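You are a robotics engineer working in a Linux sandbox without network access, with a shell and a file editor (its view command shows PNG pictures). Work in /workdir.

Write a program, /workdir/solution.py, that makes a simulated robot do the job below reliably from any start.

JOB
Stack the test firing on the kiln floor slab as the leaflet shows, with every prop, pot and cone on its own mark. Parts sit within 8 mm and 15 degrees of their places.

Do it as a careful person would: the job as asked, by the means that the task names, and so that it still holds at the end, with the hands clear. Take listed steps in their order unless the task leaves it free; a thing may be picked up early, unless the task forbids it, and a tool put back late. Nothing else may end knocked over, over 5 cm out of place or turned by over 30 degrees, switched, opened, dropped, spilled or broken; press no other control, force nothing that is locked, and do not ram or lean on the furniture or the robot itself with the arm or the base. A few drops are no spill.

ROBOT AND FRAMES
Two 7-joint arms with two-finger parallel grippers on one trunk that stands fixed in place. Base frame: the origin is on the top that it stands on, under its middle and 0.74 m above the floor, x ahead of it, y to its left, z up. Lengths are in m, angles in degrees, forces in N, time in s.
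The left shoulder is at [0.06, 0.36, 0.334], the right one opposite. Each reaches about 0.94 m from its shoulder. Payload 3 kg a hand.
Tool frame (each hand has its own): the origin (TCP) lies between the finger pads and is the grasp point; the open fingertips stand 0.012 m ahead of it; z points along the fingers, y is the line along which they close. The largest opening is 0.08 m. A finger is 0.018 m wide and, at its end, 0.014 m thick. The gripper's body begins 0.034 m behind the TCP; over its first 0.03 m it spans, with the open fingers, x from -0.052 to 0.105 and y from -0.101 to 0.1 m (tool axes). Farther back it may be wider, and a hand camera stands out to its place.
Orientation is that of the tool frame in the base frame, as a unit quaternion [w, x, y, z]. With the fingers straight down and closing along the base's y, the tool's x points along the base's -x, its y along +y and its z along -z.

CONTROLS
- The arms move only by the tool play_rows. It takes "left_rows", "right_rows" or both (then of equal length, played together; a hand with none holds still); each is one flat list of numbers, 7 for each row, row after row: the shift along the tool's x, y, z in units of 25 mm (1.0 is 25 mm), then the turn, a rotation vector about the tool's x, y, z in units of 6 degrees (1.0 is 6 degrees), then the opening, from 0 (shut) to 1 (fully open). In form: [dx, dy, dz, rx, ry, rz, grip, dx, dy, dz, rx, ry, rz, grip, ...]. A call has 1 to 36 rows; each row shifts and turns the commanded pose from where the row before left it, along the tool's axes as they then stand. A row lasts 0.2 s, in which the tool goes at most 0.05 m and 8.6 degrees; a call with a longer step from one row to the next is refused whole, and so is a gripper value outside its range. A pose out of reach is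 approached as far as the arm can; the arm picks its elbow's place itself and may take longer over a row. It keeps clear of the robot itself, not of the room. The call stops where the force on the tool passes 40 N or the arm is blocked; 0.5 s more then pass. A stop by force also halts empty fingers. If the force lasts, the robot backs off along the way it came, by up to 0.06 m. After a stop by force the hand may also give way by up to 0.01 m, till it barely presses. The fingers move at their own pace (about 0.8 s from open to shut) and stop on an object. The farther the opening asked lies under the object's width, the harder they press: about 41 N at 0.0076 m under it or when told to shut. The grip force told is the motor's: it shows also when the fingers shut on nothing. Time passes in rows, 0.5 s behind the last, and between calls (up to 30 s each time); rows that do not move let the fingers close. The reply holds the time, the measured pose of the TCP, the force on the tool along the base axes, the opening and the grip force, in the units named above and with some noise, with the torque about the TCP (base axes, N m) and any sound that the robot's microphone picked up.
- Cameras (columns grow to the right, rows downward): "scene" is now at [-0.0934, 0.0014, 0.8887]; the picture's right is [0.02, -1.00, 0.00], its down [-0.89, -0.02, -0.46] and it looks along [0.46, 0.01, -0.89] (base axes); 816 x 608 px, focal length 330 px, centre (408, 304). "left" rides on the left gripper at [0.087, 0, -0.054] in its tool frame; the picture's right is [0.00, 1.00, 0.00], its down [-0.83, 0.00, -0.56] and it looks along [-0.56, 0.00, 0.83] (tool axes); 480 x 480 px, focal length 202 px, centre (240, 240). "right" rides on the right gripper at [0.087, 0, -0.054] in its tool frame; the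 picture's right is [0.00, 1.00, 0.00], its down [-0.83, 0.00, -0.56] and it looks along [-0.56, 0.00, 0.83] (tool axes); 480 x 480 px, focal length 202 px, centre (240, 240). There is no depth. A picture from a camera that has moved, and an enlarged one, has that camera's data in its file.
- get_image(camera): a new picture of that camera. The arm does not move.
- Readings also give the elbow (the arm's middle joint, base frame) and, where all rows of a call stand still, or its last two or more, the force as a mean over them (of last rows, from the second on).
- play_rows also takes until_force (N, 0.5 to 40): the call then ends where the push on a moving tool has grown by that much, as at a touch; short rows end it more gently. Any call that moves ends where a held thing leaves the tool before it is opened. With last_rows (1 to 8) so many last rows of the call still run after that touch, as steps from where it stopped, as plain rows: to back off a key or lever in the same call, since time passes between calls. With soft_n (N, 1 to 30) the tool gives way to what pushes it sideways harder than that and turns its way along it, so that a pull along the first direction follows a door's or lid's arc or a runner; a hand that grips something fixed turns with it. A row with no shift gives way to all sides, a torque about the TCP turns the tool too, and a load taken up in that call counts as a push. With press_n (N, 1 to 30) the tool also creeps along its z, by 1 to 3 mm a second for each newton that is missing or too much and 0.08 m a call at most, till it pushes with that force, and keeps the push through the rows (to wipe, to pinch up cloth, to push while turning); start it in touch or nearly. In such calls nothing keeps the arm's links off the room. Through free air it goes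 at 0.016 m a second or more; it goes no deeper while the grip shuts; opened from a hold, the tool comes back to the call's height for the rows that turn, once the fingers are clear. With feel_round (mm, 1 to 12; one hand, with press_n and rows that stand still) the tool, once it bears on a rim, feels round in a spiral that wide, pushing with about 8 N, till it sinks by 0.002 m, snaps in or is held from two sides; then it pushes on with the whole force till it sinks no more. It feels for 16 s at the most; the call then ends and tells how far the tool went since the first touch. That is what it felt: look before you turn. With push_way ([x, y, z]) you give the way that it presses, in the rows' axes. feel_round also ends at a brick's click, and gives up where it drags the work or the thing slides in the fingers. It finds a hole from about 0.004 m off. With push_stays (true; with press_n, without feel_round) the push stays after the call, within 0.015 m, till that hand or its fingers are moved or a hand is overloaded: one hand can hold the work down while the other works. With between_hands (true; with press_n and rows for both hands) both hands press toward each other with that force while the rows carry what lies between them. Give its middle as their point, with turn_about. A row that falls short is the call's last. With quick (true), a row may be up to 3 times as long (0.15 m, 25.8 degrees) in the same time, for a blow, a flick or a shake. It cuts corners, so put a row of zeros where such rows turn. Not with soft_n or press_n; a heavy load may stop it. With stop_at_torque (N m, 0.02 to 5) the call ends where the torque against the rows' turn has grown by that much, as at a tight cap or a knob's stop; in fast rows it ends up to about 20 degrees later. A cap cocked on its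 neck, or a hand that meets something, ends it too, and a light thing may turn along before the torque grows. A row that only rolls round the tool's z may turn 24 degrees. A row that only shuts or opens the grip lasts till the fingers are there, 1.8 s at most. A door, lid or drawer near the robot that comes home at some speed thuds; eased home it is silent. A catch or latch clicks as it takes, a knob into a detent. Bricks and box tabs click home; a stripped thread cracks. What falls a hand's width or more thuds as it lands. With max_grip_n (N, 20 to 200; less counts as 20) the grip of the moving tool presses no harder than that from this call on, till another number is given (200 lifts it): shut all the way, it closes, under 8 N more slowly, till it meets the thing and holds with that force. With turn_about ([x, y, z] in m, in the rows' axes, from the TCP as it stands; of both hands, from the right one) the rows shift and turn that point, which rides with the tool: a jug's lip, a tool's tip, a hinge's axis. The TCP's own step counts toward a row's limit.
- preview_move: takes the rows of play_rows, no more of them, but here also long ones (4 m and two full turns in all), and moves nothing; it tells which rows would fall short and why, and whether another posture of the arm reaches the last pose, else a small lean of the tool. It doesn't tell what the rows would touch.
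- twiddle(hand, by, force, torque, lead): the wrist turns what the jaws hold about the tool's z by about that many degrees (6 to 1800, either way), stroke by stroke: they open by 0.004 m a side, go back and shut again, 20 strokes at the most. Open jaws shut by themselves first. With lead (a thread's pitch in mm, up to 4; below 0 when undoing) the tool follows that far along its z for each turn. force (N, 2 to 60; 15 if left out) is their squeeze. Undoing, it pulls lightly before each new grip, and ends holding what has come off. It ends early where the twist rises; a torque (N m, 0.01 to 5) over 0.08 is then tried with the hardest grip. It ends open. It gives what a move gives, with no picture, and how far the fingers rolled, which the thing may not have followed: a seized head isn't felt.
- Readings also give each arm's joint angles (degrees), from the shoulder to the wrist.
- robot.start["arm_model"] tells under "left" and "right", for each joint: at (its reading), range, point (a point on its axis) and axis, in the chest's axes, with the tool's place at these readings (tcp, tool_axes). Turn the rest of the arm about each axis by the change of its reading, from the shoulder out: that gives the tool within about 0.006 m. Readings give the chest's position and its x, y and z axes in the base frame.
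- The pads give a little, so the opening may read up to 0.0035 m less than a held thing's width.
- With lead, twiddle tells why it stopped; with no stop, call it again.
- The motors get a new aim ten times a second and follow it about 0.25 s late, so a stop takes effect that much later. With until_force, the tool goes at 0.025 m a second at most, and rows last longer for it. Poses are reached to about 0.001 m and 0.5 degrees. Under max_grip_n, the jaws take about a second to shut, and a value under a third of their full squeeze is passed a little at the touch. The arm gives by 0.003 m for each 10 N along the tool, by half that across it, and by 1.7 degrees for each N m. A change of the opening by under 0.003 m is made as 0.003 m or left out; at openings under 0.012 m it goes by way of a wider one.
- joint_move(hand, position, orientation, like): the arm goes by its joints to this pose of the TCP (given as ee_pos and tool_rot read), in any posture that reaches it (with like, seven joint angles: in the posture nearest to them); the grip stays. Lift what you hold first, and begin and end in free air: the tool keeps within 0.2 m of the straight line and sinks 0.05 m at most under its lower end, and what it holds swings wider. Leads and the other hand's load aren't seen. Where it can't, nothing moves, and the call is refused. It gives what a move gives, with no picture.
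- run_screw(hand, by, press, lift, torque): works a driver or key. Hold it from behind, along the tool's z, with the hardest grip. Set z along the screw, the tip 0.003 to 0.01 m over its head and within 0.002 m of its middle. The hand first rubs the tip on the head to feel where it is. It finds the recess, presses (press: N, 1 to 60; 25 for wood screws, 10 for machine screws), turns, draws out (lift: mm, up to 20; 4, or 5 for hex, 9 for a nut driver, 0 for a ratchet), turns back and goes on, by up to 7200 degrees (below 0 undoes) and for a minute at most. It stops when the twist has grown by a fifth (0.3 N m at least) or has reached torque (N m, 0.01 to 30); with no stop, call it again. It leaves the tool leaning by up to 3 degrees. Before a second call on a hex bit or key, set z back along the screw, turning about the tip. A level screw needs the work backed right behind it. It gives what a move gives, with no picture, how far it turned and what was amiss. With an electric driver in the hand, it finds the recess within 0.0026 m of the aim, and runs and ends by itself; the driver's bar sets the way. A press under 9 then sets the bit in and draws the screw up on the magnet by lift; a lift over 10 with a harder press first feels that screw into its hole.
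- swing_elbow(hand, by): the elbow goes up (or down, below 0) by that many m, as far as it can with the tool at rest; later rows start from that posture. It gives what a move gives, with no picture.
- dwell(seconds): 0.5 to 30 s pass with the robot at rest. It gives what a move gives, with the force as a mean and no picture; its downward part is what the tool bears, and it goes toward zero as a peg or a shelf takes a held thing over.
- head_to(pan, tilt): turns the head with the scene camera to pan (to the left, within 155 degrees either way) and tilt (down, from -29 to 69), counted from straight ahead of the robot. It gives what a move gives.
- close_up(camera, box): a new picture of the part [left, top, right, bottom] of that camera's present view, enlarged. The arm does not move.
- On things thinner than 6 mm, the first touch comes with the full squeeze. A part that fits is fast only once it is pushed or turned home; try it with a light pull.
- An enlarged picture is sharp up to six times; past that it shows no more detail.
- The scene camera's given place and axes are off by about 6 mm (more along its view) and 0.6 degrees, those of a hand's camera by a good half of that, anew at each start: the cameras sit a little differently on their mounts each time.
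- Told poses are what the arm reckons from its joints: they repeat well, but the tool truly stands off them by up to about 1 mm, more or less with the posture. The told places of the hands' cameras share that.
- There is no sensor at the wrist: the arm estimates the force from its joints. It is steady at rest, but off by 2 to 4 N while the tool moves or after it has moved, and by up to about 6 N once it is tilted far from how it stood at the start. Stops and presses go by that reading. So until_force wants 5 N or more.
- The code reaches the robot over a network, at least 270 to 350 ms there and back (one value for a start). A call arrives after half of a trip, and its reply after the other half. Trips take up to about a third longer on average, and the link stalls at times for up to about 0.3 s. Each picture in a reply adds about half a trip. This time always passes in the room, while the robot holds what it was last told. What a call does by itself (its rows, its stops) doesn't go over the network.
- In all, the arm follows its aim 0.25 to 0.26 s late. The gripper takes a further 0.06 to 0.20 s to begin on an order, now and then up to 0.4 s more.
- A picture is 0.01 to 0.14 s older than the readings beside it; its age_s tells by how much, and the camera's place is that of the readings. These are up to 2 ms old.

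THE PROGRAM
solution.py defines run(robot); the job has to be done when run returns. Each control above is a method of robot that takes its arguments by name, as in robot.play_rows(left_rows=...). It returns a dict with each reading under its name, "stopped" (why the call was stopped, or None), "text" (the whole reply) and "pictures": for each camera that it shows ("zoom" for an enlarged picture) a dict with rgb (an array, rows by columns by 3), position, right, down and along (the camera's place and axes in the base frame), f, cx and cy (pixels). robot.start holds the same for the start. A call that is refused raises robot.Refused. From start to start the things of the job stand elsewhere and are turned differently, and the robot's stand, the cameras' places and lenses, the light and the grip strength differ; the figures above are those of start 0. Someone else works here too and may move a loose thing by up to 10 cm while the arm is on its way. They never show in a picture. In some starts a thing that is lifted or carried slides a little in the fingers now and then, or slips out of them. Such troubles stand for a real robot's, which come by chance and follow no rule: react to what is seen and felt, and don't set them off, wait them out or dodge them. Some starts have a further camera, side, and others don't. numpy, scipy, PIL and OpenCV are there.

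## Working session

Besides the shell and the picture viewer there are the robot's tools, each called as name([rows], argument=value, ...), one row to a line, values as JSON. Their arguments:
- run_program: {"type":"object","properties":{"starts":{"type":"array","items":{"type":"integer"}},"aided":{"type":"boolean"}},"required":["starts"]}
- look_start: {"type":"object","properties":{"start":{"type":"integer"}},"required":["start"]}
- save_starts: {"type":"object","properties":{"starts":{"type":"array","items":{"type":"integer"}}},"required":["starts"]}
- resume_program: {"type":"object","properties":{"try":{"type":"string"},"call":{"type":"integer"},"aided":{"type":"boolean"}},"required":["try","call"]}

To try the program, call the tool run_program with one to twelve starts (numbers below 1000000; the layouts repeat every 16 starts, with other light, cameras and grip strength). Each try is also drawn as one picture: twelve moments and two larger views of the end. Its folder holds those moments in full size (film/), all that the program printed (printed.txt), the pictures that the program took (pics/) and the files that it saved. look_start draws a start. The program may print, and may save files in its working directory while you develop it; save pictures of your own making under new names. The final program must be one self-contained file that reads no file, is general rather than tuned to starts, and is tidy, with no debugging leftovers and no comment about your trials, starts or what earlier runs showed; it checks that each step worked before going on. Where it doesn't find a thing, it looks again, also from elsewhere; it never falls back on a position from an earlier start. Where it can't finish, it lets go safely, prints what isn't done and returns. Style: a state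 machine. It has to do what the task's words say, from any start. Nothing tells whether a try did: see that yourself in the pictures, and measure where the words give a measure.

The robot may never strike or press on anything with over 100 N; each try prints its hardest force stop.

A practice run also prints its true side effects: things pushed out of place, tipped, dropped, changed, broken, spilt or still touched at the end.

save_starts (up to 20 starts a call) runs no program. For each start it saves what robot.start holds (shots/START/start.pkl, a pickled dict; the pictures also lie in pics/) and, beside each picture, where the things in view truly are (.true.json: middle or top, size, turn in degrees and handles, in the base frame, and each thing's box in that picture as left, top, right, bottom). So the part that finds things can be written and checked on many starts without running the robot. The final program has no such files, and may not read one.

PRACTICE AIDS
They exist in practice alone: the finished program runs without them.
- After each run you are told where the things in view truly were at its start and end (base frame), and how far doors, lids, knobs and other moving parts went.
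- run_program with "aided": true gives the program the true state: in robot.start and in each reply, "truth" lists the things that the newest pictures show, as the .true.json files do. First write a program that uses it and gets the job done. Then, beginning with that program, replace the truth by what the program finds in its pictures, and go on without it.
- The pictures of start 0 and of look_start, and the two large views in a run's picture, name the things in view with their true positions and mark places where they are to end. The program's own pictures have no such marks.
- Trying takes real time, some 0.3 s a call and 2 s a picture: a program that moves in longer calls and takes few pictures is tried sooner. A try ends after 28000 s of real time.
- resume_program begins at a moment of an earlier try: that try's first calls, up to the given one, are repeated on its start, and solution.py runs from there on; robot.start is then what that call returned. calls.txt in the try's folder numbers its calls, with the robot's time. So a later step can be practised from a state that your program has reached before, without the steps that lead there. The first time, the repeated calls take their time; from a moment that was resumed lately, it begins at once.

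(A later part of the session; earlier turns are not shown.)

```bash
cd /workdir && ls && wc -l src/* && cat build.sh && cat src/1_shapes.py
```

```text
build.sh
dev
pics
runs
shots
solution.py
src
start0
  342 src/1_shapes.py
  344 src/2_vision.py
  355 src/3_table.py
  208 src/4_arms.py
  249 src/5_planner.py
  306 src/6_job.py
   70 src/7_dev.py
 1874 total
# sh build.sh -> dev build (with log); sh build.sh final -> without the debug lines
cd /workdir; cat src/[1-7]*.py > dev/sol.py
if [ "$1" = final ]; then cat src/[1-6]*.py | grep -v '#D$' > solution.py; else cp dev/sol.py solution.py; fi
"""Stacks the test firing on the kiln floor slab, in the order of the leaflet.

Things are found by fitting their known shapes to edges in the hand cameras' pictures.
Every grasp and path is checked against a model of the table's contents, and every
placing is looked at afterwards. The state machine is the class Job at the end.

Poses are 4 x 4 matrices in the base frame; lengths are in m and angles in degrees.
"""
from collections import namedtuple
from enum import Enum, auto
from functools import cached_property, lru_cache
from itertools import chain, islice, product

import cv2
import numpy as np
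from scipy.optimize import least_squares
from scipy.spatial import ConvexHull
from scipy.spatial.transform import Rotation

MM = 0.001
X, Y, Z = np.eye(3)


# ---------------------------------------------------------------- geometry

def pose(position=(0, 0, 0), rotation=np.eye(3)):
    result = np.zeros(np.broadcast_shapes(np.shape(position)[:-1], np.shape(rotation)[:-2]) + (4, 4))
    result[..., :3, :3], result[..., :3, 3], result[..., 3, 3] = rotation, position, 1
    return result


def turn(axis, degrees):
    return Rotation.from_rotvec(np.multiply.outer(np.radians(degrees), axis)).as_matrix()


def inverse(frame):
    return np.linalg.inv(frame)


def apply(frame, points):
    """Points given in a frame (or in each of a stack of frames), in the frame's parent."""
    return points @ np.swapaxes(frame[..., :3, :3], -1, -2) + frame[..., None, :3, 3]


def shifted(frame, by):
    result = np.array(frame)
    result[..., :3, 3] += by
    return result


def length(vectors):
    return np.linalg.norm(vectors, axis=-1)


def unit(vectors):
    return vectors / np.maximum(length(vectors), 1e-12)[..., None]


def dot(a, b):
    return np.sum(a * b, axis=-1)


def angle(a, b):
    return np.degrees(np.arccos(np.clip(dot(unit(a), unit(b)), -1, 1)))


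def wrap(degrees, middle=0.0):
    return (degrees - middle + 180) % 360 - 180 + middle


def heading(vector):
    return np.degrees(np.arctan2(vector[..., 1], vector[..., 0]))


def swing(a, b):
    """The least rotation that takes direction a to direction b."""
    return turn(unit(np.cross(a, b) + 1e-9 * Y), angle(a, b))


def levelled(frame):
    return pose(frame[:3, 3], swing(frame[:3, 2], np.copysign(Z, frame[2, 2])) @ frame[:3, :3])


def distance(a, b):
    return length(a[..., :3, 3] - b[..., :3, 3])


def grid(*axes):
    return np.stack(np.meshgrid(*axes, indexing="ij"), -1).reshape(-1, len(axes)).astype(float)


def spaced(start, end, gap):
    return np.linspace(start, end, int(np.ceil(np.linalg.norm(np.subtract(end, start)) / gap)) + 1)


def padded(points, margin):
    return (points[:, None] + grid(*[(-margin, margin)] * 3)).reshape(-1, 3)


class Solid:
    """A convex body, held as the planes around it."""

    def __init__(self, points):
        self.hull = ConvexHull(points)
        self.corners = points[self.hull.vertices]
        self.planes = np.unique(self.hull.equations.round(5), axis=0)
        self.low, self.high = points.min(0), points.max(0)

    @cached_property
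    def sides(self):
        return ConvexHull(self.corners[:, :2]).equations

    def ribs(self, gap):
        """Points along the edges."""
        pairs = np.unique(np.sort(self.hull.simplices[:, [[0, 1], [1, 2], [2, 0]]].reshape(-1, 2)), axis=0)
        return np.vstack([self.corners] + [spaced(a, b, gap)[1:-1] for a, b in self.hull.points[pairs]])

    def gap(self, points):
        """A lower bound of each point's distance; below zero inside."""
        sides = np.maximum(np.maximum(self.low - points, points - self.high), 0)
        planes = (points @ self.planes[:, :3].T + self.planes[:, 3]).max(-1)
        return np.where(planes > 0, np.maximum(planes, length(sides)), planes)

    def least_gap(self, clouds, limit):
        """The least gap of each cloud of points, or the limit where all are farther off."""
        gaps = np.full(clouds.shape[:-1], float(limit))
        close = ((clouds > self.low - limit) & (clouds < self.high + limit)).all(-1)
        gaps[close] = self.gap(clouds[close])
        return gaps.min(-1)

    def covers(self, points, margin=0.0):
        """Which points lie within the outline, seen from above."""
        return (points[:, :2] @ self.sides[:, :2].T + self.sides[:, 2]).max(1) < margin

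    def hides(self, points, eye):
        rays = eye - points
        start = points @ self.planes[:, :3].T + self.planes[:, 3] - 0.6 * MM
        slope = unit(rays) @ self.planes[:, :3].T + 1e-12
        enter = np.where(slope < 0, -start / slope, -np.inf).max(1)
        leave = np.where(slope > 0, -start / slope, np.inf).min(1)
        return np.maximum(enter, 4 * MM) < np.minimum(leave, length(rays))


# ---------------------------------------------------------------- shapes
# An outline is an array with one row for each point of an edge: the point, the edge's
# direction, a weight, and for a printed line half its width. A shape's origin is its middle.

def edge_rows(points, directions, weight=1.0, half_width=0.0):
    rows = np.empty((len(points), 8))
    rows[:, :3], rows[:, 3:6], rows[:, 6], rows[:, 7] = points, directions, weight, half_width
    return rows


def circle(centre, radius, weight=1.0, half_width=0.0):
    around = np.linspace(0, 2 * np.pi, int(np.clip(np.pi * radius / MM, 10, 72)), endpoint=False)
    out = np.outer(np.cos(around), X) + np.outer(np.sin(around), Y)
    return edge_rows(centre + radius * out, np.cross(Z, out), weight, half_width)


def segment(a, b, weight=1.0, half_width=0.0):
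    count = int(np.clip(length(b - a) / (2 * MM), 1, 36))
    return edge_rows(a + np.outer((np.arange(count) + 0.5) / count, b - a), unit(b - a), weight, half_width)


class Shape:
    """What all shapes share: marks on top, and coloured patches on the surface."""
    round = False
    marks = np.empty((0, 8))
    spots = ()

    def outline(self, eye):
        rows = self.edges(eye)
        return np.vstack([rows, self.marks]) if eye[2] > self.height / 2 else rows

    def patches(self, eye):
        """Pairs of a colour and the points that show it to this eye."""
        return self.faces(eye) + (list(self.spots) if eye[2] > self.height / 2 else [])

    def rest_height(self, rotation):
        return -(self.hull @ rotation[2]).min()


class Turned(Shape):
    """A round shape, from its outer and inner profile: (radius, height) in mm, upward.

    The foot is the height up to which it is bare clay; lying down, its axis rises by the lean.
    """
    round = True

    def __init__(self, outer, inner, colour, foot=0.0, lean=0.0):
        self.height, self.lean = outer[-1][1] * MM, lean
        self.outer = np.array(outer) * MM - [0, self.height / 2]
        self.inner = np.array(inner or [(0, outer[-1][1])]) * MM - [0, self.height / 2]
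        self.colour, self.foot = colour, foot * MM - self.height / 2
        self.radius = self.outer[:, 0].max()
        bore = self.inner[0, 0] if self.inner[0, 1] == self.outer[0, 1] else 0.0
        self.profile = np.vstack([[bore, -self.height / 2], self.outer, self.inner[::-1]])
        self.normals = unit(np.diff(self.profile, axis=0))[:, ::-1] * [1, -1]
        spokes = turn(Z, np.arange(0, 360, 22.5)) @ X
        self.hull = np.vstack([spokes * r + Z * z for r, z in self.outer])
        levels = spaced(-self.height / 2, self.height / 2, 12 * MM)
        self.skin = np.vstack([circle(Z * z, self.radius_at(z))[::1 if self.radius > 0.03 else 3, :3] for z in levels])
        self.rings = [circle(Z * z, r) for r, z in self.profile]
        samples = [(spokes * r + Z * z, spokes * normal[0] + Z * normal[1])
                   for a, b, normal in zip(self.profile, self.profile[1:], self.normals) if normal[0] > -0.5
                   for r, z in spaced(a, b, min(4 * MM, length(b - a) / 2))[1:-1:2]]
        self.samples, self.sample_normals = (np.vstack(part) for part in zip(*samples))

    def radius_at(self, z):
        return np.interp(z, self.outer[:, 1], self.outer[:, 0], left=0, right=0)

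    def unshaded(self, points, eye):
        steps = np.arange(2, 50, 1.5)[:, None, None] * MM
        probes = points + steps * unit(eye - points)
        r, z = np.hypot(probes[..., 0], probes[..., 1]), probes[..., 2]
        hollow = np.interp(z, self.inner[:, 1], self.inner[:, 0], left=-1)
        return ~((r < self.radius_at(z) - 0.05 * MM) & (r > hollow)).any(0)

    def edges(self, eye):
        parts = []
        bored = self.profile[0, 0] > 0
        normals = np.vstack([self.normals[-1], self.normals])
        for index, ((r, z), ring) in enumerate(zip(self.profile[:-1], self.rings)):
            before, after = normals[index], normals[index + 1]
            if index or bored:
                sight = np.c_[ring[:, :2] @ eye[:2] / r - r, np.full(len(ring), eye[2] - z)]
                first, second = sight @ before > 0, sight @ after > 0
                if before[0] * after[1] > before[1] * after[0]:
                    parts.append(ring[first != second])
                if (before @ after < 0.6 and before[0] > -0.5) or (index == 0) or abs(z - self.foot) < 1e-6:
                    parts.append(ring[first & second] * [1, 1, 1, 1, 1, 1, 0.6, 1])
            if after[0] > 0.1:
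                cosine = (after[0] * r - after[1] * (eye[2] - z)) / (after[0] * length(eye[:2]) + 1e-9)
                if abs(cosine) < 1:
                    top = self.profile[index + 1]
                    for side in np.radians(heading(eye)) + np.array([-1, 1]) * np.arccos(cosine):
                        out = np.array([np.cos(side), np.sin(side), 0])
                        parts.append(segment(out * r + Z * z, out * top[0] + Z * top[1]))
        rows = np.vstack(parts)
        return rows[self.unshaded(rows[:, :3], eye)]

    def faces(self, eye):
        shown = (dot(unit(eye - self.samples), self.sample_normals) > 0.35) & self.unshaded(self.samples, eye)
        bare = (self.samples[:, 2] < self.foot - 1e-6) & (self.sample_normals[:, 2] < 0.5)
        return [(self.colour, self.samples[shown & ~bare]), ("clay", self.samples[shown & bare])]


class Block(Shape):
    """A box, from its size in mm."""

    def __init__(self, size, colour, weight=1.0):
        self.half = np.array(size) * MM / 2
        self.height, self.radius, self.colour = size[2] * MM, length(self.half[:2]), colour
        self.hull = grid(*[(-h, h) for h in self.half])
        lattice = grid(*[spaced(-h, h, max(7 * MM, h / 6)) for h in self.half])
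        self.skin = lattice[(np.abs(lattice) > self.half - 1e-6).any(1)]
        sides = [sign * axis for axis in (X, Y, Z) for sign in (-1, 1)]
        self.rims = [(a, b, segment((a + b - np.cross(a, b)) * self.half, (a + b + np.cross(a, b)) * self.half, weight))
                     for index, a in enumerate(sides) for b in sides[:index] if a @ b == 0]
        inside = grid(*[(-0.75, -0.3, 0.3, 0.75)] * 3)
        self.sides = [(side, np.unique(inside * (side == 0) + side, axis=0) * self.half) for side in sides]

    def facing(self, side, eye):
        return side @ unit(eye - side * self.half)

    def edges(self, eye):
        seen = [((self.facing(a, eye) > 0) * 1 + (self.facing(b, eye) > 0), rows) for a, b, rows in self.rims]
        return np.vstack([np.empty((0, 8))] + [rows * [1, 1, 1, 1, 1, 1, 1 / count, 1] for count, rows in seen if count])

    def faces(self, eye):
        area = [self.facing(side, eye) / abs(side @ self.half) for side, _ in self.sides]
        return [(self.colour, self.sides[np.argmax(area)][1])]


def print_rings(shape, rings):
    """Adds printed rings, given as (colour, x, y, radius) in mm, to a shape's top."""
    for colour, x, y, radius in rings:
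        ring = circle(np.array([x * MM, y * MM, shape.height / 2 + 0.3 * MM]), radius * MM, half_width=1.1 * MM)
        shape.marks = np.vstack([shape.marks, ring])


SLAB_RINGS = [("blue", -27, 47, 18.2), ("green", -27, -47, 18.2),
              ("prop", -56, 0, 17.7), ("prop", 28, 48.5, 17.7), ("prop", 28, -48.5, 17.7)]
SHELF_RINGS = [("yellow", -26, 42, 18.2), ("red", -26, -42, 18.2)]
HOLDER_MARK = 46
CONE_HOLES = [("teal", 30), ("white", 0), ("pink", -30)]
HOLE_DEPTH = 11 * MM


def make_slab():
    slab = Block((170, 170, 18), "grey", weight=0.2)
    print_rings(slab, SLAB_RINGS)
    return slab


def make_shelf():
    shelf = Turned([(74.8, 0), (74.8, 8)], [(18, 0), (18, 8)], "grey")
    shelf.round = False
    for ring in shelf.rings:
        ring[:, 6] = 0.3
    print_rings(shelf, SHELF_RINGS)
    corners = np.array([[HOLDER_MARK + 17.3 * x, 48.2 * y, 4.3] for x, y in ((-1, -1), (-1, 1), (1, 1), (1, -1))]) * MM
    frame = [segment(corners[k - 1], corners[k], half_width=0.75 * MM) for k in range(4)]
    shelf.marks = np.vstack([shelf.marks] + frame)
    return shelf


def make_holder():
    holder = Block((28, 90, 16), "grey", weight=0.5)
    holder.marks = np.vstack([circle(np.array([0, y, 8]) * MM, 7.05 * MM, weight=1.5) for _, y in CONE_HOLES])
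    holder.spots = [(colour, grid([10.7, 12], y + np.array([-4, -1.5, 1.5, 4]), [8]) * MM)
                    for colour, y in CONE_HOLES if colour != "white"]
    return holder


def make_prop():
    """A prop has the table's colour, so its end faces count for more than its sides."""
    prop = Turned([(13.9, 0), (13.9, 60)], [(7.3, 0), (7.3, 60)], "wood")
    for ring in prop.rings[2:4]:
        ring[:, 6] = 3
    return prop


CONE_PROFILE = [(5.6, 0), (6.25, 1), (6.25, 27), (1.6, 56)]
SHAPES = {
    "slab": make_slab(),
    "shelf": make_shelf(),
    "holder": make_holder(),
    "board": Block((270, 200, 9), "wood"),
    "leaflet": Block((297, 420, 3), "grey"),
    "prop": make_prop(),
    "blue": Turned([(14.1, 0), (15.9, 5.2), (16.5, 40)], [(0, 4), (12.4, 4.1), (12.9, 40)], "blue", foot=5.2),
    "green": Turned([(13, 0), (15, 5.2), (17.2, 18.7), (15.9, 28.2), (9, 39), (10, 47)],
                    [(0, 4), (5.9, 4.1), (6.4, 47)], "green", foot=5.2),
    "yellow": Turned([(14.1, 0), (16.9, 5.2), (17, 29.6), (13.5, 35.2), (14.5, 42)],
                     [(0, 4), (10.4, 4.1), (10.9, 42)], "yellow", foot=5.2),
    "red": Turned([(12.7, 0), (13.8, 5.4), (17.6, 27.7), (19, 27.8), (19.2, 38)],
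                  [(0, 4), (11, 4.1), (15.8, 38)], "red", foot=5.4, lean=9),
    **{colour: Turned(CONE_PROFILE, None, colour) for colour, _ in CONE_HOLES},
}
```

```bash
cd /workdir && cat src/2_vision.py
```

```text
# ---------------------------------------------------------------- vision

# Hue, greatest departure from it, and least and greatest saturation, with the slab as white.
COLOURS = {
    "blue": (223, 20, 0.4, 1), "green": (123, 28, 0.3, 1), "teal": (181, 22, 0.22, 1),
    "yellow": (47, 10, 0.64, 1), "red": (357, 12, 0.54, 1), "pink": (346, 22, 0.18, 0.54),
    "clay": (17, 15, 0.4, 0.9), "wood": (40, 22, 0.12, 0.6), "cloth": (30, 18, 0.51, 1),
    "white": (0, 180, 0, 0.22), "grey": (0, 180, 0, 0.2),
}
CAMERA_ON_TOOL = pose((0.087, 0, -0.054), turn(Y, -34.2) @ turn(Z, 90))

# How far a fit may move a pose: along x, y, z in m and about them in radians.
FREE = np.array([0.01, 0.01, 0.01, 0.3, 0.3, 0.3])
TIPPING = np.array([0.01, 0.01, 0.001, 0.3, 0.3, 0.3])
SLIDING = np.array([0.01, 0.01, 1e-6, 1e-5, 1e-5, 0.3])
SINKING = np.array([5e-5, 0.01, 0.01, 0.3, 0.002, 0.3])

Sighting = namedtuple("Sighting", "pose edges colour seen")
Edges = namedtuple("Edges", "points pixels normals weights offsets clearness scale share")


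def finger_solids(tool, opening):
    """The parts of a gripper that stand in its own camera's view."""
    parts = [grid((-0.021, 0.021), (-0.1, 0.1), (-0.07, -0.034))]
    for side in (-1, 1):
        for section in ([(0, 12), (15, 12), (15, -6), (0, -6)],
                        [(6, -6), (15, -6), (27, -25), (27, -36), (10, -36), (10, -23)]):
            parts.append(np.array([[x * MM, side * (opening / 2 + y * MM), z * MM]
                                   for y, z in section for x in (-9.5, 9.5)]))
    return [Solid(apply(tool, part)) for part in parts]


def told_pose(picture):
    axes = np.array([picture["right"], picture["down"], picture["along"]]).T
    return pose(picture["position"], Rotation.from_matrix(axes).as_matrix())


class Camera:
    """What is learnt about a hand's camera: how it sits, and what white looks like."""

    def __init__(self):
        self.mount = np.eye(4)
        self.offset = np.zeros(3)
        self.white = np.ones(3, np.float32)


class View:
    """A picture from a hand's camera, with the means to project into it."""

    def __init__(self, picture, camera, opening):
        self.picture, self.camera, self.opening = picture, camera, opening
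        self.told = shifted(told_pose(picture), -camera.offset)
        self.tool = self.told @ inverse(CAMERA_ON_TOOL)
        self.frame = self.told @ camera.mount
        self.eye = self.frame[:3, 3]
        self.focal = picture["f"]
        self.centre = np.array([picture["cx"], picture["cy"]]) - 0.5
        self.size = np.array(picture["rgb"].shape[1::-1])
        self.gripper = finger_solids(self.tool, opening)
        self.cache = {}

    def renewed(self):
        return View(self.picture, self.camera, self.opening)

    def project(self, points, frame=None):
        frame = self.frame if frame is None else frame
        local = (points - frame[:3, 3]) @ frame[:3, :3]
        return local[..., :2] * (self.focal / np.maximum(local[..., 2:], 1e-3)) + self.centre

    def shows(self, points, blockers=(), border=3):
        pixels = self.project(points)
        shown = ((pixels > border) & (pixels < self.size - 1 - border)).all(1)
        for solid in [*self.gripper, *blockers]:
            corners = self.project(solid.corners)
            near = shown & ((pixels > corners.min(0) - 9) & (pixels < corners.max(0) + 9)).all(1)
            if near.any():
                shown[near] = ~solid.hides(points[near], self.eye)
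        return shown

    @cached_property
    def smooth(self):
        return cv2.GaussianBlur(self.picture["rgb"].astype(np.float32), (0, 0), 0.8) / self.camera.white

    @cached_property
    def features(self):
        """Log brightness, two colour contrasts, and the log of the darkest channel."""
        red, green, blue = cv2.split(np.log(self.smooth + 40))
        return cv2.merge([(red + green + blue) / 3, red - green, green - blue, np.minimum(np.minimum(red, green), blue)])

    @cached_property
    def faintest(self):
        """The weakest step that counts as an edge in this picture's grain."""
        steps = length(self.features[::3, 2:, :3] - self.features[::3, :-2, :3])
        return max(0.014, 1.5 * float(np.percentile(steps, 40)))

    @cached_property
    def clear(self):
        """Which pixels of the flattened picture are neither its border nor the gripper."""
        clear = np.pad(np.ones(self.size[::-1] - 2, np.uint8), 1)
        for solid in self.gripper:
            cv2.fillConvexPoly(clear, cv2.convexHull(np.clip(self.project(solid.corners), -9999, 9999).astype(np.int32)), 0)
        return clear.ravel() > 0

    def mask(self, colour):
        if colour not in self.cache:
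            hue, saturation, _ = cv2.split(cv2.cvtColor(self.smooth + 1, cv2.COLOR_RGB2HSV))
            middle, spread, least, most = COLOURS[colour]
            self.cache[colour] = (np.abs(wrap(hue - middle)) <= spread) & (saturation >= least) & (saturation <= most)
        return self.cache[colour]

    def edge_maps(self, slack):
        """For eight directions, how clearly an edge lies within so many pixels (0 to 255)."""
        if slack not in self.cache:
            if slack:
                disc = cv2.getStructuringElement(cv2.MORPH_ELLIPSE, (2 * slack + 1,) * 2)
                maps = [cv2.GaussianBlur(cv2.dilate(sharp, disc), (0, 0), 0.6 * slack) for sharp in self.edge_maps(0)]
            else:
                du, dv = (cv2.Sobel(self.features[..., :3], -1, k, 1 - k, scale=0.25) for k in (1, 0))
                uu, uv, vv = dot(du, du), dot(du, dv), dot(dv, dv)
                whole = uu + vv + 1e-9
                strength = 255 * whole / (whole + (1.8 * self.faintest) ** 2)
                maps = [(strength * ((uu * c * c + 2 * uv * c * s + vv * s * s) / whole) ** 6).astype(np.uint8)
                        for c, s, _ in (turn(Z, np.arange(8) * 22.5) @ X).tolist()]
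            self.cache[slack] = np.array(maps)
        return self.cache[slack]

    def index(self, points):
        """Where points fall in the flattened picture."""
        pixels = np.clip(self.project(points) + 0.5, 0, self.size - 1).astype(np.int32)
        return pixels[..., 1] * self.size[0] + pixels[..., 0]

    def trace(self, shape, frame):
        """A shape's outline rows, their places in the room, and their normals in the picture."""
        rows = shape.outline((self.eye - frame[:3, 3]) @ frame[:3, :3])
        points = apply(frame, rows[:, :3])
        along = unit(self.project(apply(frame, rows[:, :3] + 1e-4 * rows[:, 3:6])) - self.project(points))
        return rows, points, along[:, ::-1] * [1, -1]


def find_edges(shape, frame, view, reach, blockers):
    """Seeks the picture's edges within reach of the outline of a shape at this pose."""
    rows, points, normals = view.trace(shape, frame)
    shown = view.shows(points, blockers)
    if shown.sum() < 8:
        return None
    share = rows[shown, 6].sum() / rows[:, 6].sum()
    rows, points, normals = rows[shown], points[shown], normals[shown]
    pixels = view.project(points)
    scale = (points - view.eye) @ view.frame[:3, 2] / view.focal
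    span = int(np.clip(reach / np.median(scale), 3, 40))
    steps = np.arange(-span - 2, span + 3)
    aside = normals[:, ::-1] * [1, -1] * np.clip(0.5 * MM / scale, 1, 3)[:, None]

    def slopes(middle):
        line = middle[:, None] + steps[:, None] * normals[:, None]
        values = sum(cv2.remap(view.features, (line + k * aside[:, None]).astype(np.float32), None,
                               cv2.INTER_LINEAR, borderMode=cv2.BORDER_REPLICATE) for k in (-1, 0, 1)) / 3
        return values[:, 2:] - values[:, :-2]

    strength = length(slopes(pixels)[..., :3])
    printed = rows[:, 7] > 0
    if printed.any():
        border = view.project(apply(frame, rows[:, :3] + rows[:, 7:] * np.cross(Z, rows[:, 3:6])))
        half = np.maximum(np.abs(dot(border - pixels, normals)), 1)[:, None] * normals
        falling, rising = -slopes(pixels - half)[..., 3], slopes(pixels + half)[..., 3]
        strength[printed] = np.sqrt(np.maximum(falling, 0) * np.maximum(rising, 0))[printed]
    before, peak, after = strength[:, :-2], strength[:, 1:-1], strength[:, 2:]
    offsets = steps[2:-2] + 0.5 * (after - before) / np.maximum(2 * peak - before - after, 1e-6)
    clearness = ((peak >= before) & (peak > after) & (peak > view.faintest)) * peak ** 2 / (peak ** 2 + (2.5 * view.faintest) ** 2)
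    return Edges(rows[:, :3], pixels, normals, rows[:, 6], np.clip(offsets, -span, span) * scale[:, None], clearness, scale, share)


def drift(edges, frame, view, camera_frame=None):
    """How far each point of the outline lies from where its edges were sought, in m."""
    return dot(view.project(apply(frame, edges.points), camera_frame) - edges.pixels, edges.normals) * edges.scale


def match(edges, drifted, spread):
    """For each point of the outline, the way to the edges near it, and how sure that is."""
    ways = edges.offsets - np.reshape(drifted, (-1, 1))
    odds = edges.clearness * np.exp(-0.5 * (ways / np.maximum(spread, edges.scale)[:, None]) ** 2)
    total = odds.sum(1)
    return dot(odds, ways) / (total + 1e-9), total / (total + 0.2)


def fit(shape, start, views, freedom, blockers=(), reach=4 * MM, axes=np.eye(3)):
    """Moves a pose, as far as freedom (along these axes) lets it, till the outline lies on edges."""
    frame, moved = start, np.zeros(6)
    while True:
        matches = [(view, find_edges(shape, frame, view, reach, blockers)) for view in views]
        matches = [(view, edges) for view, edges in matches if edges]
        views = [view for view, _ in matches]
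        for _ in range(4):
            stiffness, pull = np.diag(freedom ** -2.0), -moved / freedom ** 2
            stiffness[3:, 3:] += shape.round * 1e9 * np.outer(frame[:3, 2] @ axes, frame[:3, 2] @ axes)
            for view, edges in matches:
                points = apply(frame, edges.points)
                slant = dot(edges.normals, edges.pixels - view.centre) / view.focal
                way = np.c_[edges.normals, -slant] @ view.frame[:3, :3].T
                slope = np.c_[way @ axes, np.cross(points - frame[:3, 3], way) @ axes]
                error, sureness = match(edges, drift(edges, frame, view), 0.4 * reach)
                weight = edges.weights * sureness / np.maximum(edges.scale, 1.5 * reach - 0.8 * MM) ** 2
                stiffness += slope.T @ (slope * weight[:, None])
                pull += slope.T @ (weight * error)
            moved += np.linalg.solve(stiffness, pull)
            frame = pose(start[:3, 3] + axes @ moved[:3], Rotation.from_rotvec(axes @ moved[3:]).as_matrix() @ start[:3, :3])
        if reach < 1.0 * MM:
            return judge(shape, frame, views, blockers)
        reach *= 0.65


def judge(shape, frame, views, blockers=()):
    """How well the outline lies on edges all round, what share has the right colour, and how much is in view."""
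    hits, tries, colour_hits, seen = np.zeros(8), np.zeros(8), np.zeros(2), 0.0
    for view in views:
        edges = find_edges(shape, frame, view, 1 * MM, blockers)
        if edges is None:
            continue
        seen = max(seen, edges.share)
        misses = edges.offsets / np.maximum(0.5 * MM, 1.3 * edges.scale)[:, None]
        close = (np.minimum(2 * edges.clearness, 1) / (1 + misses ** 4)).max(1)
        sectors = (heading(edges.pixels - view.project(frame[:3, 3])) // 45).astype(int) % 8
        hits += np.bincount(sectors, edges.weights * close, 8)
        tries += np.bincount(sectors, edges.weights, 8)
        for colour, points in shape.patches((view.eye - frame[:3, 3]) @ frame[:3, :3]):
            points = apply(frame, points)
            index = view.index(points[view.shows(points, blockers)])
            # In the shade, pale things take on the table's tint.
            shaded = 0.6 * (colour in ("white", "grey")) * view.mask("wood").ravel()[index]
            colour_hits += np.maximum(view.mask(colour).ravel()[index], shaded).sum(), len(index)
    mean = hits.sum() / max(tries.sum(), 1)
    weakest = ((hits + np.roll(hits, 1) + 2 * mean) / (tries + np.roll(tries, 1) + 2)).min()
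    return Sighting(frame, 0.6 * mean + 0.4 * weakest, colour_hits[0] / max(colour_hits[1], 1), seen)


def camouflage(shape, frame, views):
    """The share of a pose's near surroundings that has the shape's own colour."""
    around = apply(frame, shape.skin + 0.012 * unit(shape.skin * [1, 1, 0]))
    tints = np.concatenate([view.mask(shape.colour).ravel()[view.index(around[view.shows(around)])] for view in views])
    return tints.sum() / max(len(tints), 1)


def likeness(shape, frame, shifts, view, step):
    """For a pose moved by each shift: the shares of outline on edges, of it in view, of right colour, and of it in view."""
    rows, points, normals = view.trace(shape, frame)
    picked = np.searchsorted(np.cumsum(rows[:, 6]), (np.arange(48) + 0.5) / 48 * rows[:, 6].sum())
    layers = np.round(heading(normals[picked]) / 22.5).astype(int) % 8 * view.size.prod()
    depth = max((frame[:3, 3] + shifts.mean(0) - view.eye) @ view.frame[:3, 2], 0.05)
    maps = view.edge_maps(2 ** int(np.clip(np.log2(0.9 * step * view.focal / depth), 0, 4)))
    index = view.index(shifts[:, None] + points[picked])
    shares = [(maps.ravel()[layers + index] * view.clear[index]).mean(1) / 255, view.clear[index].mean(1)]
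    patches = [(colour, view.index(shifts[:, None] + apply(frame, patch[::3])))
               for colour, patch in shape.patches((view.eye - frame[:3, 3]) @ frame[:3, :3])]
    clear = np.hstack([view.clear[index] for _, index in patches])
    tinted = np.hstack([view.mask(colour).ravel()[index] for colour, index in patches])
    return shares + [(tinted & clear).mean(1), clear.mean(1)]


def scan(shape, rotations, places, views, step, blockers=(), count=6):
    """Tries a shape resting on each place in each rotation; gives the likeliest poses."""
    middles = places + Z * shape.rest_height(rotations[0])
    shown = np.array([view.shows(middles, blockers, border=-shape.radius * view.focal) for view in views])
    likely = np.zeros(len(middles), bool)
    for view, seen in zip(views, shown):
        window = (int((shape.radius + 0.01) * view.focal / view.eye[2]),) * 2
        likely |= seen & (cv2.blur(view.mask(shape.colour).astype(np.float32), window).ravel()[view.index(middles)] > 0.25)
    if not likely.any():
        return []
    middles, shown = middles[likely], shown[:, likely]
    cells = np.floor(middles[:, :2] / (0.3 * min(length(view.eye - middles).min() for view in views))) @ [1, 1000]
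    leads = []
    for cell in np.unique(cells):
        group, group_shown = middles[cells == cell], shown[:, cells == cell]
        for rotation in rotations:
            frame = pose(group.mean(0), rotation)
            sums = np.zeros((4, len(group)))
            for view, seen in zip(views, group_shown):
                if seen.any():
                    sums[:, seen] += likeness(shape, frame, group[seen] - frame[:3, 3], view, step)
            scores = sums[0] / (sums[1] + 0.25) * (0.3 + 0.7 * sums[2] / (sums[3] + 0.05))
            for _ in range(3):
                best = scores.argmax()
                leads.append((scores[best], pose(group[best], rotation)))
                scores[length(group - group[best]) < 6 * step] = 0
    chosen, axis = [], 2 if shape.round else 0
    for score, frame in sorted(leads, key=lambda lead: -lead[0]):
        if len(chosen) == count or score < 0.15:
            break
        if all(distance(frame, other) > 5 * step or angle(frame[:3, axis], other[:3, axis]) > 40 for other in chosen):
            chosen.append(frame)
    return chosen


def stitch(tiles):
    """One evenly exposed picture from overlapping enlargements, of which the first is the top left one."""
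    corners = [(round(tiles[0]["cy"] - tile["cy"]), round(tiles[0]["cx"] - tile["cx"])) for tile in tiles]
    rows, columns, _ = tiles[0]["rgb"].shape
    whole = np.full((*np.max(corners, 0) + (rows, columns), 3), np.nan, np.float32)
    for tile, (top, left) in zip(tiles, corners):
        part = whole[top:top + rows, left:left + columns]
        shared = ~np.isnan(part)
        part[:] = tile["rgb"] * (part[shared].sum() / tile["rgb"][shared].sum() if shared.any() else 1.0)
    return {**tiles[0], "rgb": whole}


def balance_white(view, slab_pose):
    points = apply(slab_pose, grid(spaced(-0.07, 0.07, 0.01), spaced(-0.07, 0.07, 0.01), [0.009]))
    points = points[view.shows(points)]
    if len(points) > 50:
        white = np.median(view.picture["rgb"].reshape(-1, 3)[view.index(points)], axis=0)
        view.camera.white = (white / white.mean()).astype(np.float32)


def calibrate(views, rough):
    """Finds how a camera sits on its hand from its views of the level slab; gives the slab's pose, or None."""
    slab, camera = SHAPES["slab"], views[0].camera
    places = grid(*[spaced(-0.025, 0.025, 2 * MM)] * 2, [0]) + rough[:3, 3] * [1, 1, 0]
    balance_white(views[0], rough)
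    sightings = [(view, fit(slab, lead, [view], FREE, reach=6 * MM)) for view in map(View.renewed, views)
                 for lead in scan(slab, [levelled(rough)[:3, :3]], places, [view], 4 * MM, count=1)]
    note("cal", *[one for _, one in sightings])  #D
    good = [(view.told, inverse(view.frame) @ one.pose) for view, one in sightings if one.edges > 0.7 and one.seen > 0.8]
    if len(good) < 3:
        return None
    told, seen = map(np.array, zip(*good))

    def unpack(values):
        return (pose(values[:3], Rotation.from_rotvec(values[3:6], degrees=True).as_matrix()),
                pose([*values[6:8], slab.height / 2], turn(Z, values[8])))

    def errors(values):
        """Each in units of what is to be expected of it; depth is less sure than direction."""
        mount, frame = unpack(values)
        measured, rays = told @ mount @ seen, (frame - told)[:, :3, 3]
        off = (measured - frame)[:, :3, 3]
        off -= 0.7 * unit(rays) * dot(off, unit(rays))[:, None]
        askew = Rotation.from_matrix(measured[:, :3, :3] @ frame[:3, :3].T).as_rotvec(degrees=True)
        misfit = np.c_[off / 0.0015, askew / [1.2, 1.2, 0.5]] / length(rays)[:, None]
        return np.r_[misfit.ravel(), values[:6] / [0.005, 0.005, 0.01, 0.4, 0.4, 0.4]]

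    result = least_squares(errors, np.r_[np.zeros(6), rough[:2, 3], heading(rough[:3, 0])], loss="soft_l1", x_scale="jac")
    note("misfit", result.fun, "mount", result.x[:6] * [1e3, 1e3, 1e3, 1, 1, 1])  #D
    camera.mount, frame = unpack(result.x)
    return frame if np.median(np.abs(result.fun)) < 2 else None
```

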